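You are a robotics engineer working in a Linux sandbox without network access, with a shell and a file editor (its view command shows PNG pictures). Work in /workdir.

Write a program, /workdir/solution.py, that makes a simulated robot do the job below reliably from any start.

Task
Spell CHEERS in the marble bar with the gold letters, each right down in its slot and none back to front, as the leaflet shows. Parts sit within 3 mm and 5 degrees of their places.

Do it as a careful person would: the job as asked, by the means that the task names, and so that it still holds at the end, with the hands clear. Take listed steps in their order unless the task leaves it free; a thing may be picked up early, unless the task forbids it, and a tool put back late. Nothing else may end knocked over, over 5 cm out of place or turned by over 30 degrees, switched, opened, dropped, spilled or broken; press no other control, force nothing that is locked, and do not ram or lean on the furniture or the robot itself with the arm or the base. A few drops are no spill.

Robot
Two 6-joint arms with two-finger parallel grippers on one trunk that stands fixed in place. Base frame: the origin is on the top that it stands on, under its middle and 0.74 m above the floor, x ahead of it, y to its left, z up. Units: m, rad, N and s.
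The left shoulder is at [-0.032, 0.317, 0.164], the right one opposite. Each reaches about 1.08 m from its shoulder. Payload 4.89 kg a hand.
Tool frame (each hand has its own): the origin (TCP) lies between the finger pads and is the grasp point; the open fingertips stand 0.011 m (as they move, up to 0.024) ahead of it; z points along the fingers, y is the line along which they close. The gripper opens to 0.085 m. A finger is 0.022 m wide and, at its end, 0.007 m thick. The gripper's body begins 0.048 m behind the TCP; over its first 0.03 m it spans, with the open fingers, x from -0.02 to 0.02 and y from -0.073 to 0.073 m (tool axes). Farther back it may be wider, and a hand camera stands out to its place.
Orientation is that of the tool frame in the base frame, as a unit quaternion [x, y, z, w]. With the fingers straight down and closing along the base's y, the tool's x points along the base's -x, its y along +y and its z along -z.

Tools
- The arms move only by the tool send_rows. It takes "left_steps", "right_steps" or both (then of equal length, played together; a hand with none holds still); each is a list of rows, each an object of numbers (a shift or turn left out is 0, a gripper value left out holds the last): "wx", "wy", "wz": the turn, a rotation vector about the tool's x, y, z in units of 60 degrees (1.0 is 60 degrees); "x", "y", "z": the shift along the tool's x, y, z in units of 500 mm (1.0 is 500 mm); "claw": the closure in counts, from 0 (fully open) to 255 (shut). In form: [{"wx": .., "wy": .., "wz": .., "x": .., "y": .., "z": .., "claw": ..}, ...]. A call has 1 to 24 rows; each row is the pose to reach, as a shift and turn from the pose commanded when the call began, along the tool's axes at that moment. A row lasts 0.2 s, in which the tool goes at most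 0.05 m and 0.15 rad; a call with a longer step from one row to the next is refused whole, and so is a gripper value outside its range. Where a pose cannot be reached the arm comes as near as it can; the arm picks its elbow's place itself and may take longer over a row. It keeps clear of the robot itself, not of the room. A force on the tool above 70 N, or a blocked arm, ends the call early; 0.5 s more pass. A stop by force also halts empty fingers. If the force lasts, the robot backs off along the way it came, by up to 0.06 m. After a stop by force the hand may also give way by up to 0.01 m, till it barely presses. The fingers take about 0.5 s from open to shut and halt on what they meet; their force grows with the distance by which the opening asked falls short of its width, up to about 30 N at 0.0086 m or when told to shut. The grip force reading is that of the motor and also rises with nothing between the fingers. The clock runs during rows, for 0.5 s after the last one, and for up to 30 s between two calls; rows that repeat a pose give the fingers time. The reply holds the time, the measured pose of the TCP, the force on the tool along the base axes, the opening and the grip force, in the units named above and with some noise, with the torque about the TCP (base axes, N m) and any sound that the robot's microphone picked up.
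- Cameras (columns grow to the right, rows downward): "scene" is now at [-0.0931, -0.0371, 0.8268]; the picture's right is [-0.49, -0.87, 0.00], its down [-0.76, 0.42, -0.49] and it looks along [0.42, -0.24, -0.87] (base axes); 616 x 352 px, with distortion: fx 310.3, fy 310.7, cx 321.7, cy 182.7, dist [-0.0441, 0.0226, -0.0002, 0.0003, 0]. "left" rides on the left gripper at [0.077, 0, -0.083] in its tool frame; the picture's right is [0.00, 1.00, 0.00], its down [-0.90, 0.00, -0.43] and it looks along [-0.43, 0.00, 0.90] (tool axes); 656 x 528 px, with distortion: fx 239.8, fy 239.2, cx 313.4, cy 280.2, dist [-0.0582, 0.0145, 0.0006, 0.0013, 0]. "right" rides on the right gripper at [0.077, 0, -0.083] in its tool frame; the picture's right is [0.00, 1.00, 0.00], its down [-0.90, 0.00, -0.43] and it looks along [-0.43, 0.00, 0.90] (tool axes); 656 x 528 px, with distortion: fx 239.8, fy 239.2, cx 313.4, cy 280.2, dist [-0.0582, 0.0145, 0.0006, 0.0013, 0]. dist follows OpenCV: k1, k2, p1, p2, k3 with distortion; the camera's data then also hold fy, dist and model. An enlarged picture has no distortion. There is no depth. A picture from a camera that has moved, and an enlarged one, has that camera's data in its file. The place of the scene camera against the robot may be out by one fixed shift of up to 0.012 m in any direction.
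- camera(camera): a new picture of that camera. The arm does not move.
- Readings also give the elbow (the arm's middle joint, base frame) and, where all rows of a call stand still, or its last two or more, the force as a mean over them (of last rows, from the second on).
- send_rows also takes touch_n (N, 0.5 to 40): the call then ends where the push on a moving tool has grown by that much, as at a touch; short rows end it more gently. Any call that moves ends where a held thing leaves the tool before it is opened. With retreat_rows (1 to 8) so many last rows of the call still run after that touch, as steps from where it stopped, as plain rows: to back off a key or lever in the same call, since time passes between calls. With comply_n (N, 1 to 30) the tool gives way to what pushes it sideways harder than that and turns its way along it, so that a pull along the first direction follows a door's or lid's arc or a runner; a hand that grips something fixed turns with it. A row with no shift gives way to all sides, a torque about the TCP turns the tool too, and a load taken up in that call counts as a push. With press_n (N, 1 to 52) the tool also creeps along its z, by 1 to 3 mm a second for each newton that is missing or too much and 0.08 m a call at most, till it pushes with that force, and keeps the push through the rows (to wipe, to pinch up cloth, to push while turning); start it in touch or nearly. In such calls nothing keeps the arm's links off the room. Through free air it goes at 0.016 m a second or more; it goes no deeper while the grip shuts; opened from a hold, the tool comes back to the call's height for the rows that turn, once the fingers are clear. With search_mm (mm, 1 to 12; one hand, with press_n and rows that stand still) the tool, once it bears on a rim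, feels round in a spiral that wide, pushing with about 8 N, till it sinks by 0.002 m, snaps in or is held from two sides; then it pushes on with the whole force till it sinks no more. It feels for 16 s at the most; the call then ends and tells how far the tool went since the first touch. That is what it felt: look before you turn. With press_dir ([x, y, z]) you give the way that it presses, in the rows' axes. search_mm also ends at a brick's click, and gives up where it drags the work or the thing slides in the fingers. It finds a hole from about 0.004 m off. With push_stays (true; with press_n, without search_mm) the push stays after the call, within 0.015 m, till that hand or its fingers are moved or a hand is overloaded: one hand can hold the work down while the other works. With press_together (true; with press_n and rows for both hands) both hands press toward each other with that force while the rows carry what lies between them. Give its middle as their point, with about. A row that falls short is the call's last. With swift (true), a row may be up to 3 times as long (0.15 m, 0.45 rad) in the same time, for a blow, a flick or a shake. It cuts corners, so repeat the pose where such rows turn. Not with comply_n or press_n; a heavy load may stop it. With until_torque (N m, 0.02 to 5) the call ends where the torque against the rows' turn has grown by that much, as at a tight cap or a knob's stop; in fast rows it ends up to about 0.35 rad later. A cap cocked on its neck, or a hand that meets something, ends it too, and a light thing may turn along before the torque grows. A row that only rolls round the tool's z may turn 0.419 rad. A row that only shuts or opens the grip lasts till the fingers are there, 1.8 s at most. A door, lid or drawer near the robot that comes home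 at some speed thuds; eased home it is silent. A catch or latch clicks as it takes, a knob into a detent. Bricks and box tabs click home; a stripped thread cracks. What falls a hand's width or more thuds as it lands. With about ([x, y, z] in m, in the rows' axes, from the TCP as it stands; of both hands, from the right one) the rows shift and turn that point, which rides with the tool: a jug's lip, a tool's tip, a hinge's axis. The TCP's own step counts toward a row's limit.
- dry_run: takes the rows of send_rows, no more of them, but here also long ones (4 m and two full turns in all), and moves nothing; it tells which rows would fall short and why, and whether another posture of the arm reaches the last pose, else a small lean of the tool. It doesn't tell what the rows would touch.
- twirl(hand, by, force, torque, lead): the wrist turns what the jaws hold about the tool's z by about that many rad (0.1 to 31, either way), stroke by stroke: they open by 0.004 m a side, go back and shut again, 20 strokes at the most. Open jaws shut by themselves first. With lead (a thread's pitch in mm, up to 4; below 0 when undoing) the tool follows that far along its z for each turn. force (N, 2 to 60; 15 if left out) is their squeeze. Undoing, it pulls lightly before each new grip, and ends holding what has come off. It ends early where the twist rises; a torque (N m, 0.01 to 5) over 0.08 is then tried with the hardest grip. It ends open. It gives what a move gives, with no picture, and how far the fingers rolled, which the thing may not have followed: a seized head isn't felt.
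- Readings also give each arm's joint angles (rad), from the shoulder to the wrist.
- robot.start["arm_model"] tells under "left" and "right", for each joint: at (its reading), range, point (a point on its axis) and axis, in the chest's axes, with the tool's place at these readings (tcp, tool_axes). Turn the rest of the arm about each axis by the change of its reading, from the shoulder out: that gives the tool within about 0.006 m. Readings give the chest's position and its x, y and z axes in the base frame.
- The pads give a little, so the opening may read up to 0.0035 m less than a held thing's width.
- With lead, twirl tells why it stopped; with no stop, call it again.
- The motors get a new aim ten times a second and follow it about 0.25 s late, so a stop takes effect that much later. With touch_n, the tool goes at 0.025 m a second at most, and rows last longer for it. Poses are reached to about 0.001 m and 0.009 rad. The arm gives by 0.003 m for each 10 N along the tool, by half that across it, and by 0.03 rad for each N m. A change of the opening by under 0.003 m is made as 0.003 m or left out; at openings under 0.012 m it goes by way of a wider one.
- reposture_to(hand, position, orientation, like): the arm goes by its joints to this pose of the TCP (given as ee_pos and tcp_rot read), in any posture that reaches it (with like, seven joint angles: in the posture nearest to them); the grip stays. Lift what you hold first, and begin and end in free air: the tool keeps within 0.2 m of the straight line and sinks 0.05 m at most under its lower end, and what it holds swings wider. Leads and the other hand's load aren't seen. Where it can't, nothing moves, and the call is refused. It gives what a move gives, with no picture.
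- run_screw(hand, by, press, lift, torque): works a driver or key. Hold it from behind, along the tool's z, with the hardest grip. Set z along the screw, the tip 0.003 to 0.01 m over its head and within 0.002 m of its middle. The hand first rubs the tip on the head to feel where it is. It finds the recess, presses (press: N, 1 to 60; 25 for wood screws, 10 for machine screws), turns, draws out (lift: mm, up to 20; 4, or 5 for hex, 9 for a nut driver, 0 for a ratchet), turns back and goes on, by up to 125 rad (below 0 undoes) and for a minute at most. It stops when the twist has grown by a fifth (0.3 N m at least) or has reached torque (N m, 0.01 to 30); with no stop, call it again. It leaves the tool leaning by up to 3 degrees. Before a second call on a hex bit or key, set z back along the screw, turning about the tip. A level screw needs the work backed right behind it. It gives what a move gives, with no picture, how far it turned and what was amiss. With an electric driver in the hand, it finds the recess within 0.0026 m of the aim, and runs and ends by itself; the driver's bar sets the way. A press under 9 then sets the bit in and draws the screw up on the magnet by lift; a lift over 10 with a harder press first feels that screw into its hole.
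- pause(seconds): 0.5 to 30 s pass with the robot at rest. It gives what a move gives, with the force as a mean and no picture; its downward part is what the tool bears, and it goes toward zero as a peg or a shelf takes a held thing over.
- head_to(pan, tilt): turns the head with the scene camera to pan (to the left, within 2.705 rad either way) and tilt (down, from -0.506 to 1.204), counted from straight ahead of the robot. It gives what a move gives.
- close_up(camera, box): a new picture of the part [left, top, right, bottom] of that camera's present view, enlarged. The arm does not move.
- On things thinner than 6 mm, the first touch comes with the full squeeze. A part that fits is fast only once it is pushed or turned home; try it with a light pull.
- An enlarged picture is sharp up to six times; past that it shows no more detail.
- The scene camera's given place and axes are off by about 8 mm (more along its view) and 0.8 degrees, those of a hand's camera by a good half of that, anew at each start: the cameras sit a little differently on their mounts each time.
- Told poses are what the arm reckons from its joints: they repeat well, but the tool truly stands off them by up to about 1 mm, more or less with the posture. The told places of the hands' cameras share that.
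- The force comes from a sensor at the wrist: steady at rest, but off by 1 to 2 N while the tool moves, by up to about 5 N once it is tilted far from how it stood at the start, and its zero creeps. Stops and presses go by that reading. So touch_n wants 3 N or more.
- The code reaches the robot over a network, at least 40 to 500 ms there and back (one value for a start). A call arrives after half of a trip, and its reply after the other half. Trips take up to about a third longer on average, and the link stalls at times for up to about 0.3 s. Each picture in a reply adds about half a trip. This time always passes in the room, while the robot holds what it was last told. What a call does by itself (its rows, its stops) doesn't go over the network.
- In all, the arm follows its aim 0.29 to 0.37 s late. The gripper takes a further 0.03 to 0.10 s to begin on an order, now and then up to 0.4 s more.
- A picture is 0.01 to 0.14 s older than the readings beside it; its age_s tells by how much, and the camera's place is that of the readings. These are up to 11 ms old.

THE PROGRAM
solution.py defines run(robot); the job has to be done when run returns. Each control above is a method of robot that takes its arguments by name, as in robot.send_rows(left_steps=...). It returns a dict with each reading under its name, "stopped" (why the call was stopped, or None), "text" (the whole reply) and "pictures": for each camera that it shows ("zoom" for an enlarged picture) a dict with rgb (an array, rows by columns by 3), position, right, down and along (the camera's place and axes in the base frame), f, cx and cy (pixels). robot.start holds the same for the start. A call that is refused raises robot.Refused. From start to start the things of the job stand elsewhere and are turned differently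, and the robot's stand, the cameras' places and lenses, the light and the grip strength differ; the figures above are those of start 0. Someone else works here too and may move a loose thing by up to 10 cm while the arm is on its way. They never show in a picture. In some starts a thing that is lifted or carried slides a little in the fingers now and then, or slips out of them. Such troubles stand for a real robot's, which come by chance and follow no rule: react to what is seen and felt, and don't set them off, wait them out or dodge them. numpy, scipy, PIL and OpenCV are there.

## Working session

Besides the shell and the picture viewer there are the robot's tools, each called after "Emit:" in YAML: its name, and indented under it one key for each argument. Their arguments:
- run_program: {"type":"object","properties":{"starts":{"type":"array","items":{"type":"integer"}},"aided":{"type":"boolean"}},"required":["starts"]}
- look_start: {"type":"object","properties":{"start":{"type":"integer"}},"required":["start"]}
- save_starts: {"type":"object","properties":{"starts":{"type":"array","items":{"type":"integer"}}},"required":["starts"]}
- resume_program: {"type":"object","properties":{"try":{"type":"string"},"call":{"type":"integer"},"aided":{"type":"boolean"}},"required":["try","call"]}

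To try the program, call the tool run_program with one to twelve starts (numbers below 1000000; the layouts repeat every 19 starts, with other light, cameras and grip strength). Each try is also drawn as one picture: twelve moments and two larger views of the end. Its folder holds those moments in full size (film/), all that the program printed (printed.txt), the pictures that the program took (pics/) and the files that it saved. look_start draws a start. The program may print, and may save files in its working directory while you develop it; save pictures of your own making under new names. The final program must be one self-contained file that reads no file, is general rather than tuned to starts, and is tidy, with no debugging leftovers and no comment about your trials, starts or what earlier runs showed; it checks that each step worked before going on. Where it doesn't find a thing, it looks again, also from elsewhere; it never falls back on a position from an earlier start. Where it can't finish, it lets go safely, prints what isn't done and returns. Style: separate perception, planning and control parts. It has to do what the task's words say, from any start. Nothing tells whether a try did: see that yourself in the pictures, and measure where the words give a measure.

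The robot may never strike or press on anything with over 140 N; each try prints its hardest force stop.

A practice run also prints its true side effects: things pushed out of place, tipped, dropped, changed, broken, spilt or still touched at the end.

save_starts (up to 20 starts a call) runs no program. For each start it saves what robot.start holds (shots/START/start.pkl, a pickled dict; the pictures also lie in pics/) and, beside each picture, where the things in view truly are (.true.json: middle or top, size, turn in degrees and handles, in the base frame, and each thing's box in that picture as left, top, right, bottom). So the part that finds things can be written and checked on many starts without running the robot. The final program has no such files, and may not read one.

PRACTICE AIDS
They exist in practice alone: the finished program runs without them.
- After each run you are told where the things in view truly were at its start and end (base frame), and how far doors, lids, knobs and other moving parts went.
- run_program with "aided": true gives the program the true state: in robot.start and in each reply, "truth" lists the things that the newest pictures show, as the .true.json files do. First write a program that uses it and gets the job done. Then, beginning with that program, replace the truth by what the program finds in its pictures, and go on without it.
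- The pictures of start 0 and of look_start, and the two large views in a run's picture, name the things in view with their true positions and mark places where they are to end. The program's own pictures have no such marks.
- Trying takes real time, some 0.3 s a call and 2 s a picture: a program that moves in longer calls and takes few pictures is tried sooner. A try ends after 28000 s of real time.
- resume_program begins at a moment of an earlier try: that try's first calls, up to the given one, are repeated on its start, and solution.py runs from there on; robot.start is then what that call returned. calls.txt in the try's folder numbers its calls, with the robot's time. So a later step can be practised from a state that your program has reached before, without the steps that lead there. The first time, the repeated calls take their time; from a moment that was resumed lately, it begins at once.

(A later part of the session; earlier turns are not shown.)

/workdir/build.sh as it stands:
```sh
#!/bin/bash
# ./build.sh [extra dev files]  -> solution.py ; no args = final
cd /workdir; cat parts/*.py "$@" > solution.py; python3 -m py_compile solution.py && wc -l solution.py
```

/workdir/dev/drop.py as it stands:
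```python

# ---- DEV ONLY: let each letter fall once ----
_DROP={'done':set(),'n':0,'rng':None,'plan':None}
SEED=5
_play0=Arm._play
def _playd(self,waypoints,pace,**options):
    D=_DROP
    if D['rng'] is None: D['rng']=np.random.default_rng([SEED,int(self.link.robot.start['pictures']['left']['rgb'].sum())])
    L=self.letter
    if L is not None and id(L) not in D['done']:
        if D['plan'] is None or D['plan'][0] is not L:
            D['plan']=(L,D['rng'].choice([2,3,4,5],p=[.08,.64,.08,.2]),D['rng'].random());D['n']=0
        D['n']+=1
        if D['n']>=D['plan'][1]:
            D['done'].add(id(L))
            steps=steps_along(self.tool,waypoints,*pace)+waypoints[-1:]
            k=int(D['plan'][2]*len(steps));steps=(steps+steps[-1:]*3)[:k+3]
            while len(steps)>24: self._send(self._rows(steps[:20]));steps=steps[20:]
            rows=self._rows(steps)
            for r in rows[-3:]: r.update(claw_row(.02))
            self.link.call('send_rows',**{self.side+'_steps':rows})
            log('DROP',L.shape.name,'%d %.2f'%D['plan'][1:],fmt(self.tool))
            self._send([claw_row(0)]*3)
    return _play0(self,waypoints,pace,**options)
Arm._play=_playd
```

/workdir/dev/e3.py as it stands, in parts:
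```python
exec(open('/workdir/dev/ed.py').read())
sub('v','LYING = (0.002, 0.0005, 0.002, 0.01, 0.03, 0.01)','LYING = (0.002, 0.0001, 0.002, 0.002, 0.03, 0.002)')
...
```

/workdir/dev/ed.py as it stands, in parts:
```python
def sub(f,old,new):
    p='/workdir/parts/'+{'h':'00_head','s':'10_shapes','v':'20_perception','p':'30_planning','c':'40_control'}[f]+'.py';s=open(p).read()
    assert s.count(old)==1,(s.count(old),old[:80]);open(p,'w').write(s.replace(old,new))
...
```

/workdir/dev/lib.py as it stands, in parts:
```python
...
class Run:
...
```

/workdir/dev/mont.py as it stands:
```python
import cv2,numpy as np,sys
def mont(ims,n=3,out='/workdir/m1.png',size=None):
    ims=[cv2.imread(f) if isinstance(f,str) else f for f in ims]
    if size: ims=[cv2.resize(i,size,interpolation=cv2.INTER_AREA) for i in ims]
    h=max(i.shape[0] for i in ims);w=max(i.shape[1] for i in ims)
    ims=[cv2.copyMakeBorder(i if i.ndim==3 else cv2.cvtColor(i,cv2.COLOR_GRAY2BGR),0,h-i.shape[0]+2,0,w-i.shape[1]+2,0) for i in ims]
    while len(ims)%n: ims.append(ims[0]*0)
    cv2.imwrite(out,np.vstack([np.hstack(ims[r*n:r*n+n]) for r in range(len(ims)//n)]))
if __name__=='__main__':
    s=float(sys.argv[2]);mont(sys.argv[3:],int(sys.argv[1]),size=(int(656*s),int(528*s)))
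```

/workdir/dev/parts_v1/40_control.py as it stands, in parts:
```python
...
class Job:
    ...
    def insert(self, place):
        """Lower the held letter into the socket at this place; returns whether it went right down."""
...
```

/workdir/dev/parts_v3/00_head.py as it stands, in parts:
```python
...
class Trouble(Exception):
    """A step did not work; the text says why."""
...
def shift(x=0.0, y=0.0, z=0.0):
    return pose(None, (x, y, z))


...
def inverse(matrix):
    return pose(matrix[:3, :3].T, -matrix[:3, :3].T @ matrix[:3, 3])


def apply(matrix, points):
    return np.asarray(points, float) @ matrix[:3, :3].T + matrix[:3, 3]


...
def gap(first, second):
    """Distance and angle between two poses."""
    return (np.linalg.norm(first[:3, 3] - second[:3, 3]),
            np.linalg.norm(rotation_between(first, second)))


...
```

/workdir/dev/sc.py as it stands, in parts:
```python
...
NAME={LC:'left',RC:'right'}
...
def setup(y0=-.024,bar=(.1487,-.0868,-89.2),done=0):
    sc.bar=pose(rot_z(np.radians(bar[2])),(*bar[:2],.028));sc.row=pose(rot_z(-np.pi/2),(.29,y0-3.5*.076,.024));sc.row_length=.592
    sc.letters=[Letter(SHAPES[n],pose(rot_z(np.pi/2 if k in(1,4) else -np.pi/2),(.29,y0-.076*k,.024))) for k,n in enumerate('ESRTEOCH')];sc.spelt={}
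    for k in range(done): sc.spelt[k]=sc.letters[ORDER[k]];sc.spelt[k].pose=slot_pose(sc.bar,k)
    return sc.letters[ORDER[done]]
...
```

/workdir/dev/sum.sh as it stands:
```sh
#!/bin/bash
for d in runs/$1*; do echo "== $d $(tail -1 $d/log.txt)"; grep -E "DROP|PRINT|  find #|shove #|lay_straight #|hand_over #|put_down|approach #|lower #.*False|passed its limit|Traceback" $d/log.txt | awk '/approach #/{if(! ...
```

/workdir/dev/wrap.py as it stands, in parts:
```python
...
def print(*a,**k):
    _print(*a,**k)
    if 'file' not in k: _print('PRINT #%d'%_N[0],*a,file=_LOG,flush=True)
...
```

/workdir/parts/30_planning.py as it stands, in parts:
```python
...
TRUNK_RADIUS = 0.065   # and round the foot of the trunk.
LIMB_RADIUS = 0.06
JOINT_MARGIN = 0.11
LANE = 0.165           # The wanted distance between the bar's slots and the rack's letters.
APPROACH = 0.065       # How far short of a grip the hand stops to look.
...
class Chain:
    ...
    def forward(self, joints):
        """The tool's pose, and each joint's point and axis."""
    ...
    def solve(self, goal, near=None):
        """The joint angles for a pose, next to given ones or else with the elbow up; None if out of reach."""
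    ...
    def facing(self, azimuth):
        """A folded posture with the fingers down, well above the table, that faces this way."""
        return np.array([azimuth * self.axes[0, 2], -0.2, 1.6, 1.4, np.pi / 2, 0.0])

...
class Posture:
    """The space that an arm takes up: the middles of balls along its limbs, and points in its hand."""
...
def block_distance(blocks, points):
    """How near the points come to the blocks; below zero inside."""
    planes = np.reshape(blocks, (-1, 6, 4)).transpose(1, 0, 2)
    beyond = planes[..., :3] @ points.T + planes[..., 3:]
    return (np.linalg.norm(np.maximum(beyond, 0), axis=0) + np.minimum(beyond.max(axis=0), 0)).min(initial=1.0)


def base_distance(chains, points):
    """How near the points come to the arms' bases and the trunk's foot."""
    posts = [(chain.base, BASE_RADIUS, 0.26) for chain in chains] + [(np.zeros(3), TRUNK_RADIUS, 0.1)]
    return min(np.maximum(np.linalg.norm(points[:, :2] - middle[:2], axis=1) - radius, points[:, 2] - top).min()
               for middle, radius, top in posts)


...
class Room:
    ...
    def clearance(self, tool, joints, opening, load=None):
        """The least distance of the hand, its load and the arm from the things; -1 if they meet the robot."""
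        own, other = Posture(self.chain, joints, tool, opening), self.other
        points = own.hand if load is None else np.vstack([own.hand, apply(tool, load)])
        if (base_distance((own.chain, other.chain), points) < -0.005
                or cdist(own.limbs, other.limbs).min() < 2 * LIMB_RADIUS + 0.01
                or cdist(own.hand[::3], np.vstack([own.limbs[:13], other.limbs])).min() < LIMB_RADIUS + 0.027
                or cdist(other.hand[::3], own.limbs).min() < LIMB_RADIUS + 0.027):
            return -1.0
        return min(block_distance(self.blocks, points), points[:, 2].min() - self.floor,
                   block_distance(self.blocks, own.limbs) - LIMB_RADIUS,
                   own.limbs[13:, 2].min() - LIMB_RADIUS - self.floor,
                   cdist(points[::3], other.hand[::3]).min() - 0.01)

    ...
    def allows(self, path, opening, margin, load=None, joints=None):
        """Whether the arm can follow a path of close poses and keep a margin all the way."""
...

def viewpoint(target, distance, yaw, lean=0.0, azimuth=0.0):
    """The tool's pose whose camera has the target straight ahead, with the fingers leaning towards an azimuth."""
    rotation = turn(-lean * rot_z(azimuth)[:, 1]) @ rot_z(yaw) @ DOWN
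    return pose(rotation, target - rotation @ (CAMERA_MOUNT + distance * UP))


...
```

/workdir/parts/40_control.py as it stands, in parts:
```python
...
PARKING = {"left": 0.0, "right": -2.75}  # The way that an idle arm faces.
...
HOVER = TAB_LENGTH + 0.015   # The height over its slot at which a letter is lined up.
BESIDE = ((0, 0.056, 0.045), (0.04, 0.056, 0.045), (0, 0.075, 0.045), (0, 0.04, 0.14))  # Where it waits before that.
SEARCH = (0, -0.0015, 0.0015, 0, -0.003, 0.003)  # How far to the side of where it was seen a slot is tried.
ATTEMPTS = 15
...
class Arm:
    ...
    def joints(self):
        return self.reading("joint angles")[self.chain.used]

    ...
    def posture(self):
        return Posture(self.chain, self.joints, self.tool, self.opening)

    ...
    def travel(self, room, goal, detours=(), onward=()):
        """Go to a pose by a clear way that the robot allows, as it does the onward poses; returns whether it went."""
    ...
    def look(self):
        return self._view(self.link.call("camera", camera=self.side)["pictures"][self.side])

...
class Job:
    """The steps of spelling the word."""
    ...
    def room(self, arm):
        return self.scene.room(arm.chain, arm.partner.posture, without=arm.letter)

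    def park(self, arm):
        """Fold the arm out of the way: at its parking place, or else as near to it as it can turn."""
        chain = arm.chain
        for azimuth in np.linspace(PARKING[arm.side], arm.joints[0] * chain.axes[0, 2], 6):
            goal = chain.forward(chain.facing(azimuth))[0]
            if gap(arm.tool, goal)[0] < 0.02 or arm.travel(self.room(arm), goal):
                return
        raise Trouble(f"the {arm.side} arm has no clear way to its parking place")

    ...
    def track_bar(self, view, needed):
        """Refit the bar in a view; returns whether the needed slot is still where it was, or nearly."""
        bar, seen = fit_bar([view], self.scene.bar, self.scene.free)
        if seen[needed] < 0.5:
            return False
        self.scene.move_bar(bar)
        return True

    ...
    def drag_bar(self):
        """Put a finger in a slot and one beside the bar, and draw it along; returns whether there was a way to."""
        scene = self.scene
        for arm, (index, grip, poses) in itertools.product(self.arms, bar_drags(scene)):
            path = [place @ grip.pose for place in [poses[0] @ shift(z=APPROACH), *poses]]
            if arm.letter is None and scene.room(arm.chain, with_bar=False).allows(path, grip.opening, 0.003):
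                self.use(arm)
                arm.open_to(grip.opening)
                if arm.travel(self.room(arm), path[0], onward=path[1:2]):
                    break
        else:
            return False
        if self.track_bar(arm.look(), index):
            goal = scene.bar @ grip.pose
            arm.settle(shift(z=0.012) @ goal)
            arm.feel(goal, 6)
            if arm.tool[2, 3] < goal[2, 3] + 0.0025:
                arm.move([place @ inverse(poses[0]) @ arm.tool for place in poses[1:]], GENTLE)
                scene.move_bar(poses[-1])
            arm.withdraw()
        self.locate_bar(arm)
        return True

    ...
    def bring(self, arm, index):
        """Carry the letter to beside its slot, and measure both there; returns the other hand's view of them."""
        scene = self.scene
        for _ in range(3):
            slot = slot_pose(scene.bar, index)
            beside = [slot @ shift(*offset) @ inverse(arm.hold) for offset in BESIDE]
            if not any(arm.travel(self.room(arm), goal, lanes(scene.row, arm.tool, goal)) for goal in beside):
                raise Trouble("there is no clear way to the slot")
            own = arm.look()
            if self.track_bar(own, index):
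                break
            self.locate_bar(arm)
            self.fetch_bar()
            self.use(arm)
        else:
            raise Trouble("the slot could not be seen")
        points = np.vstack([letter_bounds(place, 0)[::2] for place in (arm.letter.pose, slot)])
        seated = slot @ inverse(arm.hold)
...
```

```bash
cd /workdir && dev/sum.sh 031_start365 200 | sed -n '/DROP R/,$p' | head -40; python3 dev/gs.py 028 030 031 2>&1 | tail -20
```

```text
DROP R 3 0.48 (183 -185 129 | -179 -11 -89)
PRINT #565 the letter R slipped out of the fingers.
find #569-584  R(196 -221 16 | 67 -19 -127) TRUE r [0.177, -0.201, 0.027] -128.0, 68}
approach #584-587 left R(196 -221 16 | 67 -19 -127) G49(-1 15 42 | 90 -90 0)] -> True 
put_down #598-605 left [(208 -179 22 | 179 -0 -90) (211 -154 22 | 179 -0 90) (208 -99 22 | 179 -0 -90) (211 -74 22 | 179 -0 90) (208 -239 22 | 179 -0 -90) (211 -214 22 | 179 -0 90) (208 -39 22 | 179 -
lay_straight #584-605 R(210 -137 11 | 89 -0 0)] -> True 
find #607-624  R(210 -131 7 | 90 0 -1) TRUE r [0.21, -0.163, 0.007] -1.0, 90}
approach #627-630 left R(210 -131 7 | 90 0 -1) G24(0 18 -14 | 90 90 0)] -> True 
PRINT #641 the letter R slipped out of the fingers.
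find #644-660  R(207 -132 7 | 90 0 1) TRUE r [0.209, -0.163, 0.007] 2.0, 90}
approach #663-666 left R(207 -132 7 | 90 0 1) G24(0 18 -14 | 90 -90 0)] -> True 
PRINT #675 the letter R slipped out of the fingers.
find #678-694  R(208 -126 7 | 90 0 1) TRUE r [0.209, -0.158, 0.007] 2.0, 90}
approach #697-700 left R(208 -126 7 | 90 0 1) G24(0 18 -14 | 90 90 0)] -> True 
PRINT #711 the letter R slipped out of the fingers.
find #714-730  R(210 -112 7 | 90 0 2) TRUE r [0.212, -0.144, 0.007] 2.0, 90}
approach #733-736 left R(210 -112 7 | 90 0 2) G24(0 18 -14 | 90 90 0)] -> True 
approach #760-764 right R(222 21 219 | 45 8 8) G14(0 0 56 | 180 -11 -0)] -> True 
hand_over #747-777 left (126 -185 28 | 0 0 -88)] -> right 
DROP S 5 0.95 (128 -251 118 | 179 -21 -89)
('13', 0, 'flat') ok 6 []
('14', 0, 'prop') ok 11 ['met:341', 'met:341', 'met:341', 'met:341', 'met:341', 'met:341', 'met:341', 'met:341', 'SHUT:341', 'SHUT:341', 'SHUT:341', 'SHUT:341', 'met:341']
('24', -17, 'flat') ok 0 ['met:354', 'met:354']
('24', -17, 'prop') ok 3 ['notthere:354']
('24', 0, 'flat') ok 27 ['met:343', 'met:354', 'met:354', 'SLIP:365', 'SLIP:365', 'SLIP:365']
('24', 0, 'prop') ok 1 ['notthere:373']
('24', 17, 'flat') ok 4 ['met:354', 'met:354']
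('24', 17, 'prop') ok 1 []
('24', 32, 'flat') ok 1 ['met:354', 'met:354']
('24', 32, 'prop') ok 1 []
('47', 0, 'prop') ok 1 []
('49', 0, 'prop') ok 1 []
('52', -17, 'flat') ok 1 []
('52', 0, 'flat') ok 1 []
('56', -17, 'flat') ok 1 []
('56', -17, 'prop') ok 4 []
('56', 0, 'flat') ok 6 ['SLIP:321', 'SLIP:321', 'SHUT:322', 'SLIP:335']
('56', 17, 'flat') ok 1 ['SLIP:348']
('56', 32, 'prop') ok 0 ['SLIP:348']
```

```bash
cd /workdir && awk '/approach #627/{p=1} /PRINT #711/{p=0} p' runs/031_start365/log.txt | grep -v "find_bar\|gold_lumps\|find_loose\|dry_run" | cut -c1-250 | sed -E 's/^ +//; s/the commanded pose is now the measured one//' ; python3 - <<'E'
import sys
sys.path.insert(0,'/workdir/dev')
exec(open('/workdir/dev/lib.py').read())
r=Run('031_start365')
print({k:v.split('/')[-1] for k,v in r.f.items() if 626<k<740})
E
```

```text
approach #627-630 [J left R(210.3 -131.4 7.0 | 90.0 0.0 -1.2) G24(0.0 18.5 -14.0 | 90.0 90.0 0.0)] -> True 
feel #634-635 [left (210.5 -118.5 25.5 | -180.0 -0.0 88.4) 6] -> False (210.3 -118.7 25.3 | -179.8 0.2 88.5) F [-0.4  0.7 -0.5]
close_on #630-639  -> None R(210.1 -132.5 7.0 | 90.0 0.0 -1.6) mid [ 0.2092 -0.1629  0.007 ] TRUE r [0.21, -0.163, 0.007] {'yaw': -1.0, 'tilt': 90}
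@641 send_rows {} ['stopped in row 3 (left hand): the held thing left the tool; ', 'F [-1.0, 0.8, -0.7] T [-0.1, -0.15, -0.03] w 0.0139 at [0.2108, -0.1181, 0.0775]']
!! pick_up #641 Trouble('the letter R slipped out of the fingers')
PRINT #641 Trouble: the letter R slipped out of the fingers.
back_off #641-644 [J] -> None 
find #644-660  -> None R(207.5 -132.1 7.0 | 90.0 0.0 1.7) mid [ 0.2084 -0.1626  0.007 ] TRUE r [0.209, -0.163, 0.007] {'yaw': 2.0, 'tilt': 90}
approach #663-666 [J left R(207.5 -132.1 7.0 | 90.0 0.0 1.7) G24(0.0 18.5 -14.0 | 90.0 -90.0 0.0)] -> True 
feel #670-671 [left (206.9 -119.1 25.5 | 180.0 0.0 -88.2) 6] -> False (207.2 -118.3 25.6 | 180.0 0.0 -88.2) F [-0.8  0.2 -0.3]
close_on #666-673  -> None R(207.3 -133.1 7.0 | 90.0 0.0 1.8) mid [ 0.2083 -0.1636  0.007 ] TRUE r [0.208, -0.164, 0.007] {'yaw': 2.0, 'tilt': 90}
@675 send_rows {} ['stopped in row 3 (left hand): the held thing left the tool; ', 'F [-0.6, 0.5, -1.1] T [-0.06, -0.07, -0.02] w 0.0139 at [0.2068, -0.1194, 0.0777]']
!! pick_up #675 Trouble('the letter R slipped out of the fingers')
PRINT #675 Trouble: the letter R slipped out of the fingers.
back_off #675-678 [J] -> None 
find #678-694  -> None R(208.2 -126.5 7.0 | 90.0 0.0 1.7) mid [ 0.2091 -0.157   0.007 ] TRUE r [0.209, -0.158, 0.007] {'yaw': 2.0, 'tilt': 90}
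approach #697-700 [J left R(208.2 -126.5 7.0 | 90.0 0.0 1.7) G24(0.0 18.5 -14.0 | 90.0 90.0 0.0)] -> True 
feel #704-705 [left (207.9 -113.6 25.5 | -180.0 -0.0 91.4) 6] -> False (207.5 -114.1 26.0 | -179.8 0.2 91.3) F [-0.3  0.2 -0.4]
close_on #700-709  -> None R(208.3 -127.6 7.0 | 90.0 0.0 1.4) mid [ 0.209  -0.1581  0.007 ] TRUE r [0.209, -0.158, 0.007] {'yaw': 2.0, 'tilt': 90}
@711 send_rows {} ['stopped in row 3 (left hand): the held thing left the tool; ', 'F [-0.1, 0.4, -1.1] T [-0.04, -0.02, -0.03] w 0.0139 at [0.2079, -0.1134, 0.0777]']
!! pick_up #711 Trouble('the letter R slipped out of the fingers')
{631: '690_left.png', 648: '707_right.png', 651: '710_right.png', 654: '713_right.png', 657: '716_right.png', 660: '719_right.png', 667: '727_left.png', 682: '742_right.png', 685: '745_right.png', 688: '748_right.png', 691: '751_right.png', 694: '754_right.png', 701: '762_left.png', 718: '779_right.png', 721: '782_right.png', 724: '785_right.png', 727: '788_right.png', 730: '791_right.png', 737: '799_left.png'}
```

```bash
cd /workdir && cp -r parts dev/parts_v4 && cat dev/ed.py
python3 - <<'E'
exec(open('/workdir/dev/ed.py').read())
sub(p,"LIMB_RADIUS = 0.06\n","LIMB_RADIUS = 0.06\nLIMB_MARGIN = 0.012    # Only the hands may come closer to a thing than this.\n")
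sub(p,'''        """The least distance of the hand, its load and the arm from the things; -1 if they meet the robot."""
        own, other = Posture(self.chain, joints, tool, opening), self.other
        points = own.hand if load is None else np.vstack([own.hand, apply(tool, load)])
        if (base_distance((own.chain, other.chain), points) < -0.005
''','''        """The least distance of the hand, its load and the arm from the things; -1 for a forbidden posture."""
        own, other = Posture(self.chain, joints, tool, opening), self.other
        points = own.hand if load is None else np.vstack([own.hand, apply(tool, load)])
        limbs = min(block_distance(self.blocks, own.limbs), own.limbs[13:, 2].min() - self.floor) - LIMB_RADIUS
        if (limbs < LIMB_MARGIN or base_distance((own.chain, other.chain), points) < -0.005
''')
sub(p,'''        return min(block_distance(self.blocks, points), points[:, 2].min() - self.floor,
                   block_distance(self.blocks, own.limbs) - LIMB_RADIUS,
                   own.limbs[13:, 2].min() - LIMB_RADIUS - self.floor,
''','''        return min(limbs, block_distance(self.blocks, points), points[:, 2].min() - self.floor,
''')
sub(p,'''def viewpoint(target,''','''def waiting_places(scene, slot):
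    """Poses beside a slot for a letter to be measured in, the first ones short of what stands beyond the rack's end."""
    beyond = max(-apply(inverse(scene.row), slot[:3, 3])[0] - scene.row_length / 2 - 0.02, 0)
    return [slot @ shift(*offset) for offset in ((beyond, 0.056, 0.045), (beyond + 0.04, 0.056, 0.045),
                                                 (beyond, 0.075, 0.045), (0, 0.056, 0.045), (0, 0.04, 0.14))]


def viewpoint(target,''')
sub(c,'''BESIDE = ((0, 0.056, 0.045), (0.04, 0.056, 0.045), (0, 0.075, 0.045), (0, 0.04, 0.14))  # Where it waits before that.
''','')
sub(c,"beside = [slot @ shift(*offset) @ inverse(arm.hold) for offset in BESIDE]","beside = [place @ inverse(arm.hold) for place in waiting_places(scene, slot)]")
sub(c,"if self.track_bar(own, index):","if self.track_bar(own, (index, index + 1)):")
sub(c,"if self.track_bar(arm.look(), index):","if self.track_bar(arm.look(), [index]):")
sub(c,'''whether the needed slot is still where it was, or nearly."""''','''whether one of the needed slots is still where it was, or nearly."""''')
sub(c,"if seen[needed] < 0.5:","if all(seen.get(index, 0) < 0.5 for index in needed):")
sub(c,'''        chain = arm.chain
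        for azimuth in np.linspace(PARKING[arm.side], arm.joints[0] * chain.axes[0, 2], 6):
            goal = chain.forward(chain.facing(azimuth))[0]
            if gap(arm.tool, goal)[0] < 0.02 or arm.travel(self.room(arm), goal):
                return
''','''        chain, room = arm.chain, self.room(arm)
        for azimuth in np.linspace(PARKING[arm.side], arm.joints[0] * chain.axes[0, 2], 6):
            goal = chain.forward(chain.facing(azimuth))[0]
            if gap(arm.tool, goal)[0] < 0.02 or room.allows([goal], arm.opening, 0.03) and arm.travel(room, goal):
                return
''')
E
cat dev/t8.py; cat dev/t24.py | head -40
```

```text
def sub(f,old,new):
    p='/workdir/parts/'+{'h':'00_head','s':'10_shapes','v':'20_perception','p':'30_planning','c':'40_control'}[f]+'.py';s=open(p).read()
    assert s.count(old)==1,(s.count(old),old[:80]);open(p,'w').write(s.replace(old,new))
def between(f,a,b,new):
    p='/workdir/parts/'+{'h':'00_head','s':'10_shapes','v':'20_perception','p':'30_planning','c':'40_control'}[f]+'.py';s=open(p).read()
    assert s.count(a)==1,(s.count(a),a);i=s.index(a);j=s.index(b,i+1) if b else len(s);open(p,'w').write(s[:i]+new+s[j:])
exec(open('/workdir/dev/sc.py').read())
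for y0,bar,ixs in ((-.024,(.127,-.087,-90.8),range(6)),(-.074,(.127,-.087,-90.8),range(6)),(-.074,(.135,-.078,-90),(0,5)),(-.074,(.115,-.096,-86),(0,4,5)),(-.074,(.115,-.096,-94),(0,4,5))):
  print(y0,bar)
  for ix in ixs:
    L=setup(y0,bar,ix);slot=slot_pose(sc.bar,ix);t=time.time()
    ch,g,_=next(ways_to_take(sc,L,slot));room=sc.room(ch,without=L);hold=inverse(g.pose)
    start=shift(z=.052)@L.pose@g.pose;goal=slot@shift(y=.056,z=.045)@g.pose
    skin=apply(hold,L.shape.skin);load=np.vstack([skin,skin[::2]+(0,0,SLIDE)])
    w=next(routes(room,start,ch.solve(start),goal,.014,load,lanes(sc.row,start,goal)),None)
    print(' ',L.shape.name,NAME[ch],fmt(g.pose)[18:],can_put_in(room,slot,g,.25),w and ' '.join('%.0f,%.0f,%.0f'%tuple(p[:3,3]*1000) for p in [w[0],w[-2]]),end='')
    L.pose=goal@hold;oc=sc.partner(ch);r2=sc.room(oc,Posture(ch,ch.solve(goal),goal,.014));t=time.time()
    pts=np.vstack([letter_bounds(p,0)[::2] for p in (L.pose,slot)])
    for k,v in enumerate(face_viewpoints(slot@pose(rot_z(np.pi)),(.42,.48,.36))):
        if r2.allows([v],.03,.012) and r2.in_sight(v,pts):
            w=next(routes(r2,oc.parked.tool,oc.solve(oc.parked.tool),v,.03),None)
            if w:
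                r3=sc.room(ch,Posture(oc,oc.solve(v),v,.03),L)
                print('   watch',k,can_put_in(r3,slot,g,0),can_put_in(r3,slot,g,.25));break
    else: print('   NO WATCH')
exec(open('/workdir/dev/sc.py').read())
rng=np.random.default_rng(int(sys.argv[1]));n=0;res=[]
outline=box_points((*-BAR_SIZE[:2]/2,-.01),(*BAR_SIZE[:2]/2,-.01),.01)
while n<int(sys.argv[2]):
    done=int(rng.choice([0,0,0,1,2,3,4,5]));first=done==0 and rng.random()<.7
    b=np.array([rng.uniform(.176,.223),rng.uniform(-.357,-.243),rng.uniform(-100,-81)] if first else [.124,-.086,-89])
    a=rng.uniform(0,6.3);r=rng.uniform(.03,.1);b+=[r*np.cos(a),r*np.sin(a),rng.uniform(-15,15)]
    L=setup(-.024,b,done);pts=apply(sc.bar,outline)
    if block_distance([sc.rack_block()],pts)<0 or base_distance(sc.chains,pts)<-.018: continue
    n+=1;s='%d %s:'%(done,b.round(3));t=time.time()
    for _ in range(5):
        if bar_lies_well(sc): break
        for ch,(index,grip,poses) in itertools.product(sc.chains,bar_drags(sc)):
            path=[p@grip.pose for p in [poses[0]@shift(z=APPROACH),*poses]]
            if sc.room(ch,with_bar=False).allows(path,grip.opening,.003) and sc.room(ch).allows(path[:1],grip.opening,0): sc.move_bar(poses[-1]);s+=' %s%d'%(NAME[ch][0],index);break
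        else: s+=' none';break
    s+=' well' if bar_lies_well(sc) else ' BAD'+fmt(sc.bar);bar=sc.bar;bb=(*bar[:2,3],np.degrees(heading(bar)));ok=True
    for k in range(done,6):
        L=setup(-.024,bb,k);w=next(ways_to_take(sc,L,slot_pose(sc.bar,k)),None);s+=' '+(NAME[w[0]][0] if w else 'X');ok&=w is not None
    res.append(ok)
    if not ok or 'BAD' in s: print(s,'%.0fs'%(time.time()-t),flush=True)
print(np.mean(res))Traceback (most recent call last):
  File "<stdin>", line 2, in <module>
NameError: name 'p' is not defined
```

```bash
cd /workdir && echo "h,s,v,p,c='hsvpc'" >> dev/ed.py && python3 - <<'E'
exec(open('/workdir/dev/ed.py').read())
E
sed -i '$d' dev/ed.py; python3 - <<'E'
exec(open('/workdir/dev/ed.py').read())
p,c='p','c'
sub(p,"LIMB_RADIUS = 0.06\n","LIMB_RADIUS = 0.06\nLIMB_MARGIN = 0.012    # Only the hands may come closer to a thing than this.\n")
sub(p,'''        """The least distance of the hand, its load and the arm from the things; -1 if they meet the robot."""
        own, other = Posture(self.chain, joints, tool, opening), self.other
        points = own.hand if load is None else np.vstack([own.hand, apply(tool, load)])
        if (base_distance((own.chain, other.chain), points) < -0.005
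''','''        """The least distance of the hand, its load and the arm from the things; -1 for a forbidden posture."""
        own, other = Posture(self.chain, joints, tool, opening), self.other
        points = own.hand if load is None else np.vstack([own.hand, apply(tool, load)])
        limbs = min(block_distance(self.blocks, own.limbs), own.limbs[13:, 2].min() - self.floor) - LIMB_RADIUS
        if (limbs < LIMB_MARGIN or base_distance((own.chain, other.chain), points) < -0.005
''')
sub(p,'''        return min(block_distance(self.blocks, points), points[:, 2].min() - self.floor,
                   block_distance(self.blocks, own.limbs) - LIMB_RADIUS,
                   own.limbs[13:, 2].min() - LIMB_RADIUS - self.floor,
''','''        return min(limbs, block_distance(self.blocks, points), points[:, 2].min() - self.floor,
''')
sub(p,'''def viewpoint(target,''','''def waiting_places(scene, slot):
    """Poses beside a slot for a letter to be measured in, the first ones short of what stands beyond the rack's end."""
    beyond = max(-apply(inverse(scene.row), slot[:3, 3])[0] - scene.row_length / 2 - 0.02, 0)
    return [slot @ shift(*offset) for offset in ((beyond, 0.056, 0.045), (beyond + 0.04, 0.056, 0.045),
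                                                 (beyond, 0.075, 0.045), (0, 0.056, 0.045), (0, 0.04, 0.14))]


def viewpoint(target,''')
sub(c,'''BESIDE = ((0, 0.056, 0.045), (0.04, 0.056, 0.045), (0, 0.075, 0.045), (0, 0.04, 0.14))  # Where it waits before that.
''','')
sub(c,"beside = [slot @ shift(*offset) @ inverse(arm.hold) for offset in BESIDE]","beside = [place @ inverse(arm.hold) for place in waiting_places(scene, slot)]")
sub(c,"if self.track_bar(own, index):","if self.track_bar(own, (index, index + 1)):")
sub(c,"if self.track_bar(arm.look(), index):","if self.track_bar(arm.look(), [index]):")
sub(c,'''whether the needed slot is still where it was, or nearly."""''','''whether one of the needed slots is still where it was, or nearly."""''')
sub(c,"if seen[needed] < 0.5:","if all(seen.get(index, 0) < 0.5 for index in needed):")
sub(c,'''        chain = arm.chain
        for azimuth in np.linspace(PARKING[arm.side], arm.joints[0] * chain.axes[0, 2], 6):
            goal = chain.forward(chain.facing(azimuth))[0]
            if gap(arm.tool, goal)[0] < 0.02 or arm.travel(self.room(arm), goal):
                return
''','''        chain, room = arm.chain, self.room(arm)
        for azimuth in np.linspace(PARKING[arm.side], arm.joints[0] * chain.axes[0, 2], 6):
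            goal = chain.forward(chain.facing(azimuth))[0]
            if gap(arm.tool, goal)[0] < 0.02 or room.allows([goal], arm.opening, 0.03) and arm.travel(room, goal):
                return
''')
E
sed -i 's/goal=slot@shift(y=.056,z=.045)@g.pose/goal=waiting_places(sc,slot)[0]@g.pose/' dev/t8.py; time python3 dev/t8.py
cat > dev/t26.py <<'E'
exec(open('/workdir/dev/sc.py').read())
for y0 in (-.024,-.074):
  for done in (0,5):
    setup(y0,(.1244,-.0871,-88.9),done)
    for ch in sc.chains:
        q=ch.solve(ch.parked.tool);print(y0,done,NAME[ch],'%.3f'%sc.room(ch).clearance(ch.parked.tool,q,.085),end='; ')
    print()
sc.row=None
for ch in sc.chains: print(sc.room(ch).clearance(ch.parked.tool,ch.solve(ch.parked.tool),.085))
E
python3 dev/t26.py
```

```text
-0.024 (0.127, -0.087, -90.8)
  C right 180.0 0.0 -0.0) True 250,-468,137 250,-215,137   watch 0 True True
  H right 180.0 0.0 -0.0) True 250,-544,137 250,-260,137   watch 0 True True
  E right 0.0 0.0 -0.0) True 220,-24,132 220,-39,132   watch 0 True True
  E right 0.0 0.0 -0.0) True 250,-328,137 250,-224,137   watch 0 True True
  R right 0.0 -11.5 -0.0) True 220,-176,132 220,-181,132   watch 0 True True
  S right 0.0 -22.9 -0.0) True 220,-100,132 220,-176,132   watch 2 True False
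-0.074 (0.127, -0.087, -90.8)
  C right 180.0 22.9 0.0) True 260,-518,152 260,-265,152   watch 0 True True
  H right 180.0 0.0 -0.0) True 250,-594,137 250,-303,137   watch 0 True True
  E right 0.0 0.0 -0.0) True 220,-74,132 220,-64,132   watch 0 True True
  E right 0.0 0.0 -0.0) True 250,-378,137 250,-249,137   watch 0 True True
  R right 0.0 -11.5 -0.0) True 220,-226,132 220,-206,132   watch 0 True True
  S right 0.0 -22.9 -0.0) True 220,-150,132 220,-201,132   watch 2 True False
-0.074 (0.135, -0.078, -90)
  C right 180.0 22.9 0.0) True 260,-518,152 260,-265,152   watch 0 True True
  S right 0.0 -22.9 -0.0) True 220,-150,132 220,-196,132   watch 36 True True
-0.074 (0.115, -0.096, -86)
  C right 180.0 11.5 -0.0) True 250,-518,137 250,-263,137   watch 0 True True
  R right 0.0 -11.5 -0.0) True 220,-226,132 220,-208,132   watch 0 True True
  S right 0.0 -22.9 -0.0) False 220,-150,132 220,-203,132   watch 0 True False
-0.074 (0.115, -0.096, -94)
  C right 180.0 22.9 0.0) True 260,-518,152 260,-267,152   watch 0 True True
  R right 0.0 -11.5 -0.0) True 220,-226,132 220,-212,132   watch 0 True True
  S right 0.0 -22.9 -0.0) False 220,-150,132 220,-207,132   watch 2 True False
-0.024 0 left 0.045; -0.024 0 right 0.114; 
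-0.024 5 left 0.045; -0.024 5 right 0.141; 
-0.074 0 left 0.045; -0.074 0 right 0.114; 
-0.074 5 left 0.045; -0.074 5 right 0.133; 
0.11408367447803103
0.11406558013611678
real	0m6.957s
user	0m6.859s
sys	0m0.139s
```

```bash
cd /workdir && python3 - <<'E'
s=open('dev/drop.py').read()
s=s.replace("D['plan']=(L,D['rng'].choice([2,3,4,5],p=[.08,.64,.08,.2]),D['rng'].random());D['n']=0",
"n=D['rng'].choice([3,4,5],p=[.5,.15,.35]);u=D['rng'].random();D['plan']=(L,n,.75+.25*u if n==3 else .8*u);D['n']=0")
s+='''
_sl=Job.set_letter
def _sl2(self,index):
    if index<2: _sl(self,index)
    else: raise Trouble('skipped')
Job.set_letter=_sl2
_bo=Job.back_off
'''
open('dev/drop_end.py','w').write(s)
E
./build.sh dev/wrap.py dev/drop_end.py; python3 -c "print([(s,s%19) for s in range(380,440) if s%19 in (4,12)])"
```

```text
2017 solution.py
[(384, 4), (392, 12), (403, 4), (411, 12), (422, 4), (430, 12)]
```

Emit:
run_program:
  starts: [384,392,403,411,422,430,385,386]
  aided: true

```text
start 384: the program ran to its end; ended at 767 s after 394 calls; force stops 0; side effects: none; picture: runs/032_start384/film.png
truly, at the start (base frame, m): marble bar middle [0.2, -0.347, 0.014], turned -92.0 degrees; c-shaped letter middle [0.29, -0.53, 0.054], turned -90.0 degrees; h-shaped letter middle [0.29, -0.606, 0.055], turned -90.0 degrees; e-shaped letter middle [0.29, -0.074, 0.055], turned -90.0 degrees; e-shaped letter middle [0.29, -0.378, 0.055], turned 90.0 degrees; r-shaped letter middle [0.29, -0.226, 0.055], turned -90.0 degrees; s-shaped letter middle [0.29, -0.15, 0.054], turned 90.0 degrees; t-shaped letter middle [0.29, -0.302, 0.055], turned -90.0 degrees; flute bowl middle [0.24, 0.152, 0.076], turned -90.0 degrees; sign leaflet middle [0.508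, -0.461, 0.133], turned -97.0 degrees; flute bowl middle [0.285, 0.224, 0.076], turned -90.0 degrees
truly, at the end (base frame, m): marble bar middle [0.126, -0.087, 0.014], turned -89.0 degrees; c-shaped letter middle [0.124, 0.077, 0.058], turned -89.0 degrees; h-shaped letter middle [0.124, 0.011, 0.059], turned -89.0 degrees; e-shaped letter middle [0.29, -0.074, 0.055], turned -90.0 degrees; e-shaped letter middle [0.29, -0.378, 0.055], turned 90.0 degrees; r-shaped letter middle [0.29, -0.226, 0.055], turned -90.0 degrees; s-shaped letter middle [0.29, -0.15, 0.054], turned 90.0 degrees; flute leaflet middle [0.539, 0.42, 0.133], turned -90.0 degrees; flute bowl middle [0.285, 0.224, 0.076], turned -90.0 degrees; flute bowl middle [0.24, 0.152, 0.076], turned -90.0 degrees; flute bowl middle [0.195, 0.226, 0.076], turned -90.0 degrees
Trouble: the letter C slipped out of the fingers.
Trouble: the letter H slipped out of the fingers.
Trouble: skipped.
Trouble: skipped.
Trouble: skipped.
Trouble: skipped.
Trouble: skipped.
Trouble: skipped.
Trouble: skipped.
Trouble: skipped.
Not done: the letter E is not in slot 3.
Not done: the letter E is not in slot 4.
Not done: the letter R is not in slot 5.
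Not done: the letter S is not in slot 6.

start 392: the program ran to its end; ended at 537 s after 254 calls; force stops 0; side effects: none; picture: runs/032_start392/film.png
truly, at the start (base frame, m): marble bar middle [0.193, -0.357, 0.014], turned -100.0 degrees; c-shaped letter middle [0.29, -0.53, 0.054], turned -90.0 degrees; h-shaped letter middle [0.29, -0.606, 0.055], turned -90.0 degrees; e-shaped letter middle [0.29, -0.074, 0.055], turned -90.0 degrees; e-shaped letter middle [0.29, -0.378, 0.055], turned 90.0 degrees; r-shaped letter middle [0.29, -0.226, 0.055], turned -90.0 degrees; s-shaped letter middle [0.29, -0.15, 0.054], turned 90.0 degrees; flute bowl middle [0.24, 0.152, 0.076], turned -90.0 degrees; flute bowl middle [0.285, 0.224, 0.076], turned -90.0 degrees; t-shaped letter middle [0.29, -0.302, 0.055], turned -90.0 degrees; sign leaflet middle [0.59, -0.406, 0.133], turned -83.0 degrees
truly, at the end (base frame, m): marble bar middle [0.126, -0.087, 0.014], turned -89.0 degrees; c-shaped letter middle [0.124, 0.078, 0.058], turned -89.0 degrees; h-shaped letter middle [0.125, 0.013, 0.059], turned -89.0 degrees; e-shaped letter middle [0.29, -0.074, 0.055], turned -90.0 degrees; e-shaped letter middle [0.29, -0.378, 0.055], turned 90.0 degrees; r-shaped letter middle [0.29, -0.226, 0.055], turned -90.0 degrees; s-shaped letter middle [0.29, -0.15, 0.054], turned 90.0 degrees; flute leaflet middle [0.539, 0.42, 0.133], turned -90.0 degrees; flute bowl middle [0.285, 0.224, 0.076], turned -90.0 degrees; flute bowl middle [0.24, 0.152, 0.076], turned -90.0 degrees; flute bowl middle [0.195, 0.226, 0.076], turned -90.0 degrees
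Trouble: the letter C slipped out of the fingers.
Trouble: skipped.
Trouble: skipped.
Trouble: skipped.
Trouble: skipped.
Trouble: skipped.
Trouble: skipped.
Trouble: skipped.
Trouble: skipped.
Not done: the letter E is not in slot 3.
Not done: the letter E is not in slot 4.
Not done: the letter R is not in slot 5.
Not done: the letter S is not in slot 6.

start 403: the program ran to its end; ended at 527 s after 286 calls; force stops 0; side effects: none; picture: runs/032_start403/film.png
truly, at the start (base frame, m): marble bar middle [0.2, -0.347, 0.014], turned -92.0 degrees; c-shaped letter middle [0.29, -0.53, 0.054], turned -90.0 degrees; h-shaped letter middle [0.29, -0.606, 0.055], turned -90.0 degrees; e-shaped letter middle [0.29, -0.074, 0.055], turned -90.0 degrees; e-shaped letter middle [0.29, -0.378, 0.055], turned 90.0 degrees; r-shaped letter middle [0.29, -0.226, 0.055], turned -90.0 degrees; s-shaped letter middle [0.29, -0.15, 0.054], turned 90.0 degrees
truly, at the end (base frame, m): marble bar middle [0.126, -0.087, 0.014], turned -89.0 degrees; c-shaped letter middle [0.123, 0.078, 0.058], turned -89.0 degrees; h-shaped letter middle [0.124, 0.012, 0.059], turned 91.0 degrees; e-shaped letter middle [0.29, -0.074, 0.055], turned -90.0 degrees; e-shaped letter middle [0.29, -0.378, 0.055], turned 90.0 degrees; r-shaped letter middle [0.29, -0.226, 0.055], turned -90.0 degrees; s-shaped letter middle [0.29, -0.15, 0.054], turned 90.0 degrees; flute leaflet middle [0.539, 0.42, 0.133], turned -90.0 degrees; flute bowl middle [0.285, 0.224, 0.076], turned -90.0 degrees; flute bowl middle [0.24, 0.152, 0.076], turned -90.0 degrees; flute bowl middle [0.195, 0.226, 0.076], turned -90.0 degrees
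Trouble: the letter C slipped out of the fingers.
Trouble: the letter H slipped out of the fingers.
Trouble: skipped.
Trouble: skipped.
Trouble: skipped.
Trouble: skipped.
Trouble: skipped.
Trouble: skipped.
Trouble: skipped.
Trouble: skipped.
Not done: the letter E is not in slot 3.
Not done: the letter E is not in slot 4.
Not done: the letter R is not in slot 5.
Not done: the letter S is not in slot 6.

start 411: the program ran to its end; ended at 473 s after 260 calls; force stops 0; side effects: none; picture: runs/032_start411/film.png
truly, at the start (base frame, m): marble bar middle [0.193, -0.357, 0.014], turned -100.0 degrees; c-shaped letter middle [0.29, -0.53, 0.054], turned -90.0 degrees; h-shaped letter middle [0.29, -0.606, 0.055], turned -90.0 degrees; e-shaped letter middle [0.29, -0.074, 0.055], turned -90.0 degrees; e-shaped letter middle [0.29, -0.378, 0.055], turned 90.0 degrees; r-shaped letter middle [0.29, -0.226, 0.055], turned -90.0 degrees; s-shaped letter middle [0.29, -0.15, 0.054], turned 90.0 degrees; t-shaped letter middle [0.29, -0.302, 0.055], turned -90.0 degrees; sign leaflet middle [0.59, -0.406, 0.133], turned -83.0 degrees; flute bowl middle [0.24, 0.152, 0.076], turned -90.0 degrees; flute bowl middle [0.285, 0.224, 0.076], turned -90.0 degrees
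truly, at the end (base frame, m): marble bar middle [0.125, -0.087, 0.014], turned -89.0 degrees; c-shaped letter middle [0.122, 0.078, 0.058], turned -89.0 degrees; h-shaped letter middle [0.124, 0.013, 0.059], turned -89.0 degrees; e-shaped letter middle [0.29, -0.074, 0.055], turned -90.0 degrees; e-shaped letter middle [0.29, -0.378, 0.055], turned 90.0 degrees; r-shaped letter middle [0.29, -0.226, 0.055], turned -90.0 degrees; s-shaped letter middle [0.29, -0.15, 0.054], turned 90.0 degrees; flute leaflet middle [0.539, 0.42, 0.133], turned -90.0 degrees; flute bowl middle [0.285, 0.224, 0.076], turned -90.0 degrees; flute bowl middle [0.24, 0.152, 0.076], turned -90.0 degrees; flute bowl middle [0.195, 0.226, 0.076], turned -90.0 degrees
Trouble: the letter C slipped out of the fingers.
Trouble: skipped.
Trouble: skipped.
Trouble: skipped.
Trouble: skipped.
Trouble: skipped.
Trouble: skipped.
Trouble: skipped.
Trouble: skipped.
Not done: the letter E is not in slot 3.
Not done: the letter E is not in slot 4.
Not done: the letter R is not in slot 5.
Not done: the letter S is not in slot 6.

start 422: the program ran to its end; ended at 430 s after 252 calls; force stops 0; side effects: none; picture: runs/032_start422/film.png
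truly, at the start (base frame, m): marble bar middle [0.2, -0.347, 0.014], turned -92.0 degrees; c-shaped letter middle [0.29, -0.53, 0.054], turned -90.0 degrees; h-shaped letter middle [0.29, -0.606, 0.055], turned -90.0 degrees; e-shaped letter middle [0.29, -0.074, 0.055], turned -90.0 degrees; e-shaped letter middle [0.29, -0.378, 0.055], turned 90.0 degrees; r-shaped letter middle [0.29, -0.226, 0.055], turned -90.0 degrees; s-shaped letter middle [0.29, -0.15, 0.054], turned 90.0 degrees; flute bowl middle [0.24, 0.152, 0.076], turned -90.0 degrees; flute bowl middle [0.285, 0.224, 0.076], turned -90.0 degrees
truly, at the end (base frame, m): marble bar middle [0.126, -0.086, 0.014], turned -89.0 degrees; c-shaped letter middle [0.124, 0.079, 0.058], turned -90.0 degrees; h-shaped letter middle [0.124, 0.013, 0.059], turned 90.0 degrees; e-shaped letter middle [0.29, -0.074, 0.055], turned -90.0 degrees; e-shaped letter middle [0.29, -0.378, 0.055], turned 90.0 degrees; r-shaped letter middle [0.29, -0.226, 0.055], turned -90.0 degrees; s-shaped letter middle [0.29, -0.15, 0.054], turned 90.0 degrees; flute leaflet middle [0.539, 0.42, 0.133], turned -90.0 degrees; flute bowl middle [0.285, 0.224, 0.076], turned -90.0 degrees; flute bowl middle [0.24, 0.152, 0.076], turned -90.0 degrees; flute bowl middle [0.195, 0.226, 0.076], turned -90.0 degrees
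Trouble: the letter H slipped out of the fingers.
Trouble: skipped.
Trouble: skipped.
Trouble: skipped.
Trouble: skipped.
Trouble: skipped.
Trouble: skipped.
Trouble: skipped.
Trouble: skipped.
Not done: the letter E is not in slot 3.
Not done: the letter E is not in slot 4.
Not done: the letter R is not in slot 5.
Not done: the letter S is not in slot 6.

start 430: the program ran to its end; ended at 422 s after 237 calls; force stops 0; side effects: none; picture: runs/032_start430/film.png
truly, at the start (base frame, m): marble bar middle [0.193, -0.357, 0.014], turned -100.0 degrees; c-shaped letter middle [0.29, -0.53, 0.054], turned -90.0 degrees; h-shaped letter middle [0.29, -0.606, 0.055], turned -90.0 degrees; e-shaped letter middle [0.29, -0.074, 0.055], turned -90.0 degrees; e-shaped letter middle [0.29, -0.378, 0.055], turned 90.0 degrees; r-shaped letter middle [0.29, -0.226, 0.055], turned -90.0 degrees; s-shaped letter middle [0.29, -0.15, 0.054], turned 90.0 degrees; flute bowl middle [0.24, 0.152, 0.076], turned -90.0 degrees; t-shaped letter middle [0.29, -0.302, 0.055], turned -90.0 degrees; flute bowl middle [0.285, 0.224, 0.076], turned -90.0 degrees; flute bowl middle [0.195, 0.226, 0.076], turned -90.0 degrees
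truly, at the end (base frame, m): marble bar middle [0.126, -0.086, 0.014], turned -90.0 degrees; c-shaped letter middle [0.125, 0.078, 0.058], turned -90.0 degrees; h-shaped letter middle [0.125, 0.013, 0.059], turned -89.0 degrees; e-shaped letter middle [0.29, -0.074, 0.055], turned -90.0 degrees; e-shaped letter middle [0.29, -0.378, 0.055], turned 90.0 degrees; r-shaped letter middle [0.29, -0.226, 0.055], turned -90.0 degrees; s-shaped letter middle [0.29, -0.15, 0.054], turned 90.0 degrees; flute leaflet middle [0.539, 0.42, 0.133], turned -90.0 degrees; flute bowl middle [0.285, 0.224, 0.076], turned -90.0 degrees; flute bowl middle [0.24, 0.152, 0.076], turned -90.0 degrees; flute bowl middle [0.195, 0.226, 0.076], turned -90.0 degrees
Trouble: the letter C slipped out of the fingers.
Trouble: skipped.
Trouble: skipped.
Trouble: skipped.
Trouble: skipped.
Trouble: skipped.
Trouble: skipped.
Trouble: skipped.
Trouble: skipped.
Not done: the letter E is not in slot 3.
Not done: the letter E is not in slot 4.
Not done: the letter R is not in slot 5.
Not done: the letter S is not in slot 6.

start 385: the program ran to its end; ended at 489 s after 268 calls; force stops 0; side effects: none; picture: runs/032_start385/film.png
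truly, at the start (base frame, m): marble bar middle [0.203, -0.253, 0.014], turned -87.0 degrees; c-shaped letter middle [0.29, -0.48, 0.054], turned -90.0 degrees; h-shaped letter middle [0.29, -0.556, 0.055], turned -90.0 degrees; e-shaped letter middle [0.29, -0.024, 0.055], turned -90.0 degrees; e-shaped letter middle [0.29, -0.328, 0.055], turned 90.0 degrees; r-shaped letter middle [0.29, -0.176, 0.055], turned -90.0 degrees; s-shaped letter middle [0.29, -0.1, 0.054], turned 90.0 degrees; t-shaped letter middle [0.29, -0.252, 0.055], turned -90.0 degrees; sign leaflet middle [0.446, -0.382, 0.133], turned -93.0 degrees; o-shaped letter middle [0.29, -0.404, 0.054], turned -90.0 degrees; flute bowl middle [0.24, 0.202, 0.076], turned -90.0 degrees
truly, at the end (base frame, m): marble bar middle [0.123, -0.087, 0.014], turned -89.0 degrees; c-shaped letter middle [0.12, 0.078, 0.058], turned -89.0 degrees; h-shaped letter middle [0.121, 0.013, 0.059], turned -89.0 degrees; e-shaped letter middle [0.29, -0.024, 0.055], turned -90.0 degrees; e-shaped letter middle [0.29, -0.328, 0.055], turned 90.0 degrees; r-shaped letter middle [0.29, -0.176, 0.055], turned -90.0 degrees; s-shaped letter middle [0.29, -0.1, 0.054], turned 90.0 degrees; flute leaflet middle [0.539, 0.47, 0.133], turned -90.0 degrees; flute bowl middle [0.285, 0.274, 0.076], turned -90.0 degrees; flute bowl middle [0.24, 0.202, 0.076], turned -90.0 degrees; flute bowl middle [0.195, 0.276, 0.076], turned -90.0 degrees
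Trouble: the letter C slipped out of the fingers.
Trouble: skipped.
Trouble: skipped.
Trouble: skipped.
Trouble: skipped.
Trouble: skipped.
Trouble: skipped.
Trouble: skipped.
Trouble: skipped.
Not done: the letter E is not in slot 3.
Not done: the letter E is not in slot 4.
Not done: the letter R is not in slot 5.
Not done: the letter S is not in slot 6.

start 386: the program ran to its end; ended at 470 s after 235 calls; force stops 0; side effects: none; picture: runs/032_start386/film.png
truly, at the start (base frame, m): marble bar middle [0.177, -0.266, 0.014], turned -92.0 degrees; c-shaped letter middle [0.29, -0.48, 0.054], turned -90.0 degrees; h-shaped letter middle [0.29, -0.556, 0.055], turned -90.0 degrees; e-shaped letter middle [0.29, -0.024, 0.055], turned -90.0 degrees; e-shaped letter middle [0.29, -0.328, 0.055], turned 90.0 degrees; r-shaped letter middle [0.29, -0.176, 0.055], turned -90.0 degrees; s-shaped letter middle [0.29, -0.1, 0.054], turned 90.0 degrees; t-shaped letter middle [0.29, -0.252, 0.055], turned -90.0 degrees; flute bowl middle [0.24, 0.202, 0.076], turned -90.0 degrees; sign leaflet middle [0.526, -0.33, 0.133], turned -106.0 degrees; flute bowl middle [0.285, 0.274, 0.076], turned -90.0 degrees; flute bowl middle [0.195, 0.276, 0.076], turned -90.0 degrees
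truly, at the end (base frame, m): marble bar middle [0.125, -0.087, 0.014], turned -89.0 degrees; c-shaped letter middle [0.122, 0.078, 0.058], turned -89.0 degrees; h-shaped letter middle [0.123, 0.012, 0.059], turned -90.0 degrees; e-shaped letter middle [0.29, -0.024, 0.055], turned -90.0 degrees; e-shaped letter middle [0.29, -0.328, 0.055], turned 90.0 degrees; r-shaped letter middle [0.29, -0.176, 0.055], turned -90.0 degrees; s-shaped letter middle [0.29, -0.1, 0.054], turned 90.0 degrees; flute leaflet middle [0.539, 0.47, 0.133], turned -90.0 degrees; flute bowl middle [0.285, 0.274, 0.076], turned -90.0 degrees; flute bowl middle [0.24, 0.202, 0.076], turned -90.0 degrees; flute bowl middle [0.195, 0.276, 0.076], turned -90.0 degrees
Trouble: the letter C slipped out of the fingers.
Trouble: skipped.
Trouble: skipped.
Trouble: skipped.
Trouble: skipped.
Trouble: skipped.
Trouble: skipped.
Trouble: skipped.
Trouble: skipped.
Not done: the letter E is not in slot 3.
Not done: the letter E is not in slot 4.
Not done: the letter R is not in slot 5.
Not done: the letter S is not in slot 6.
```

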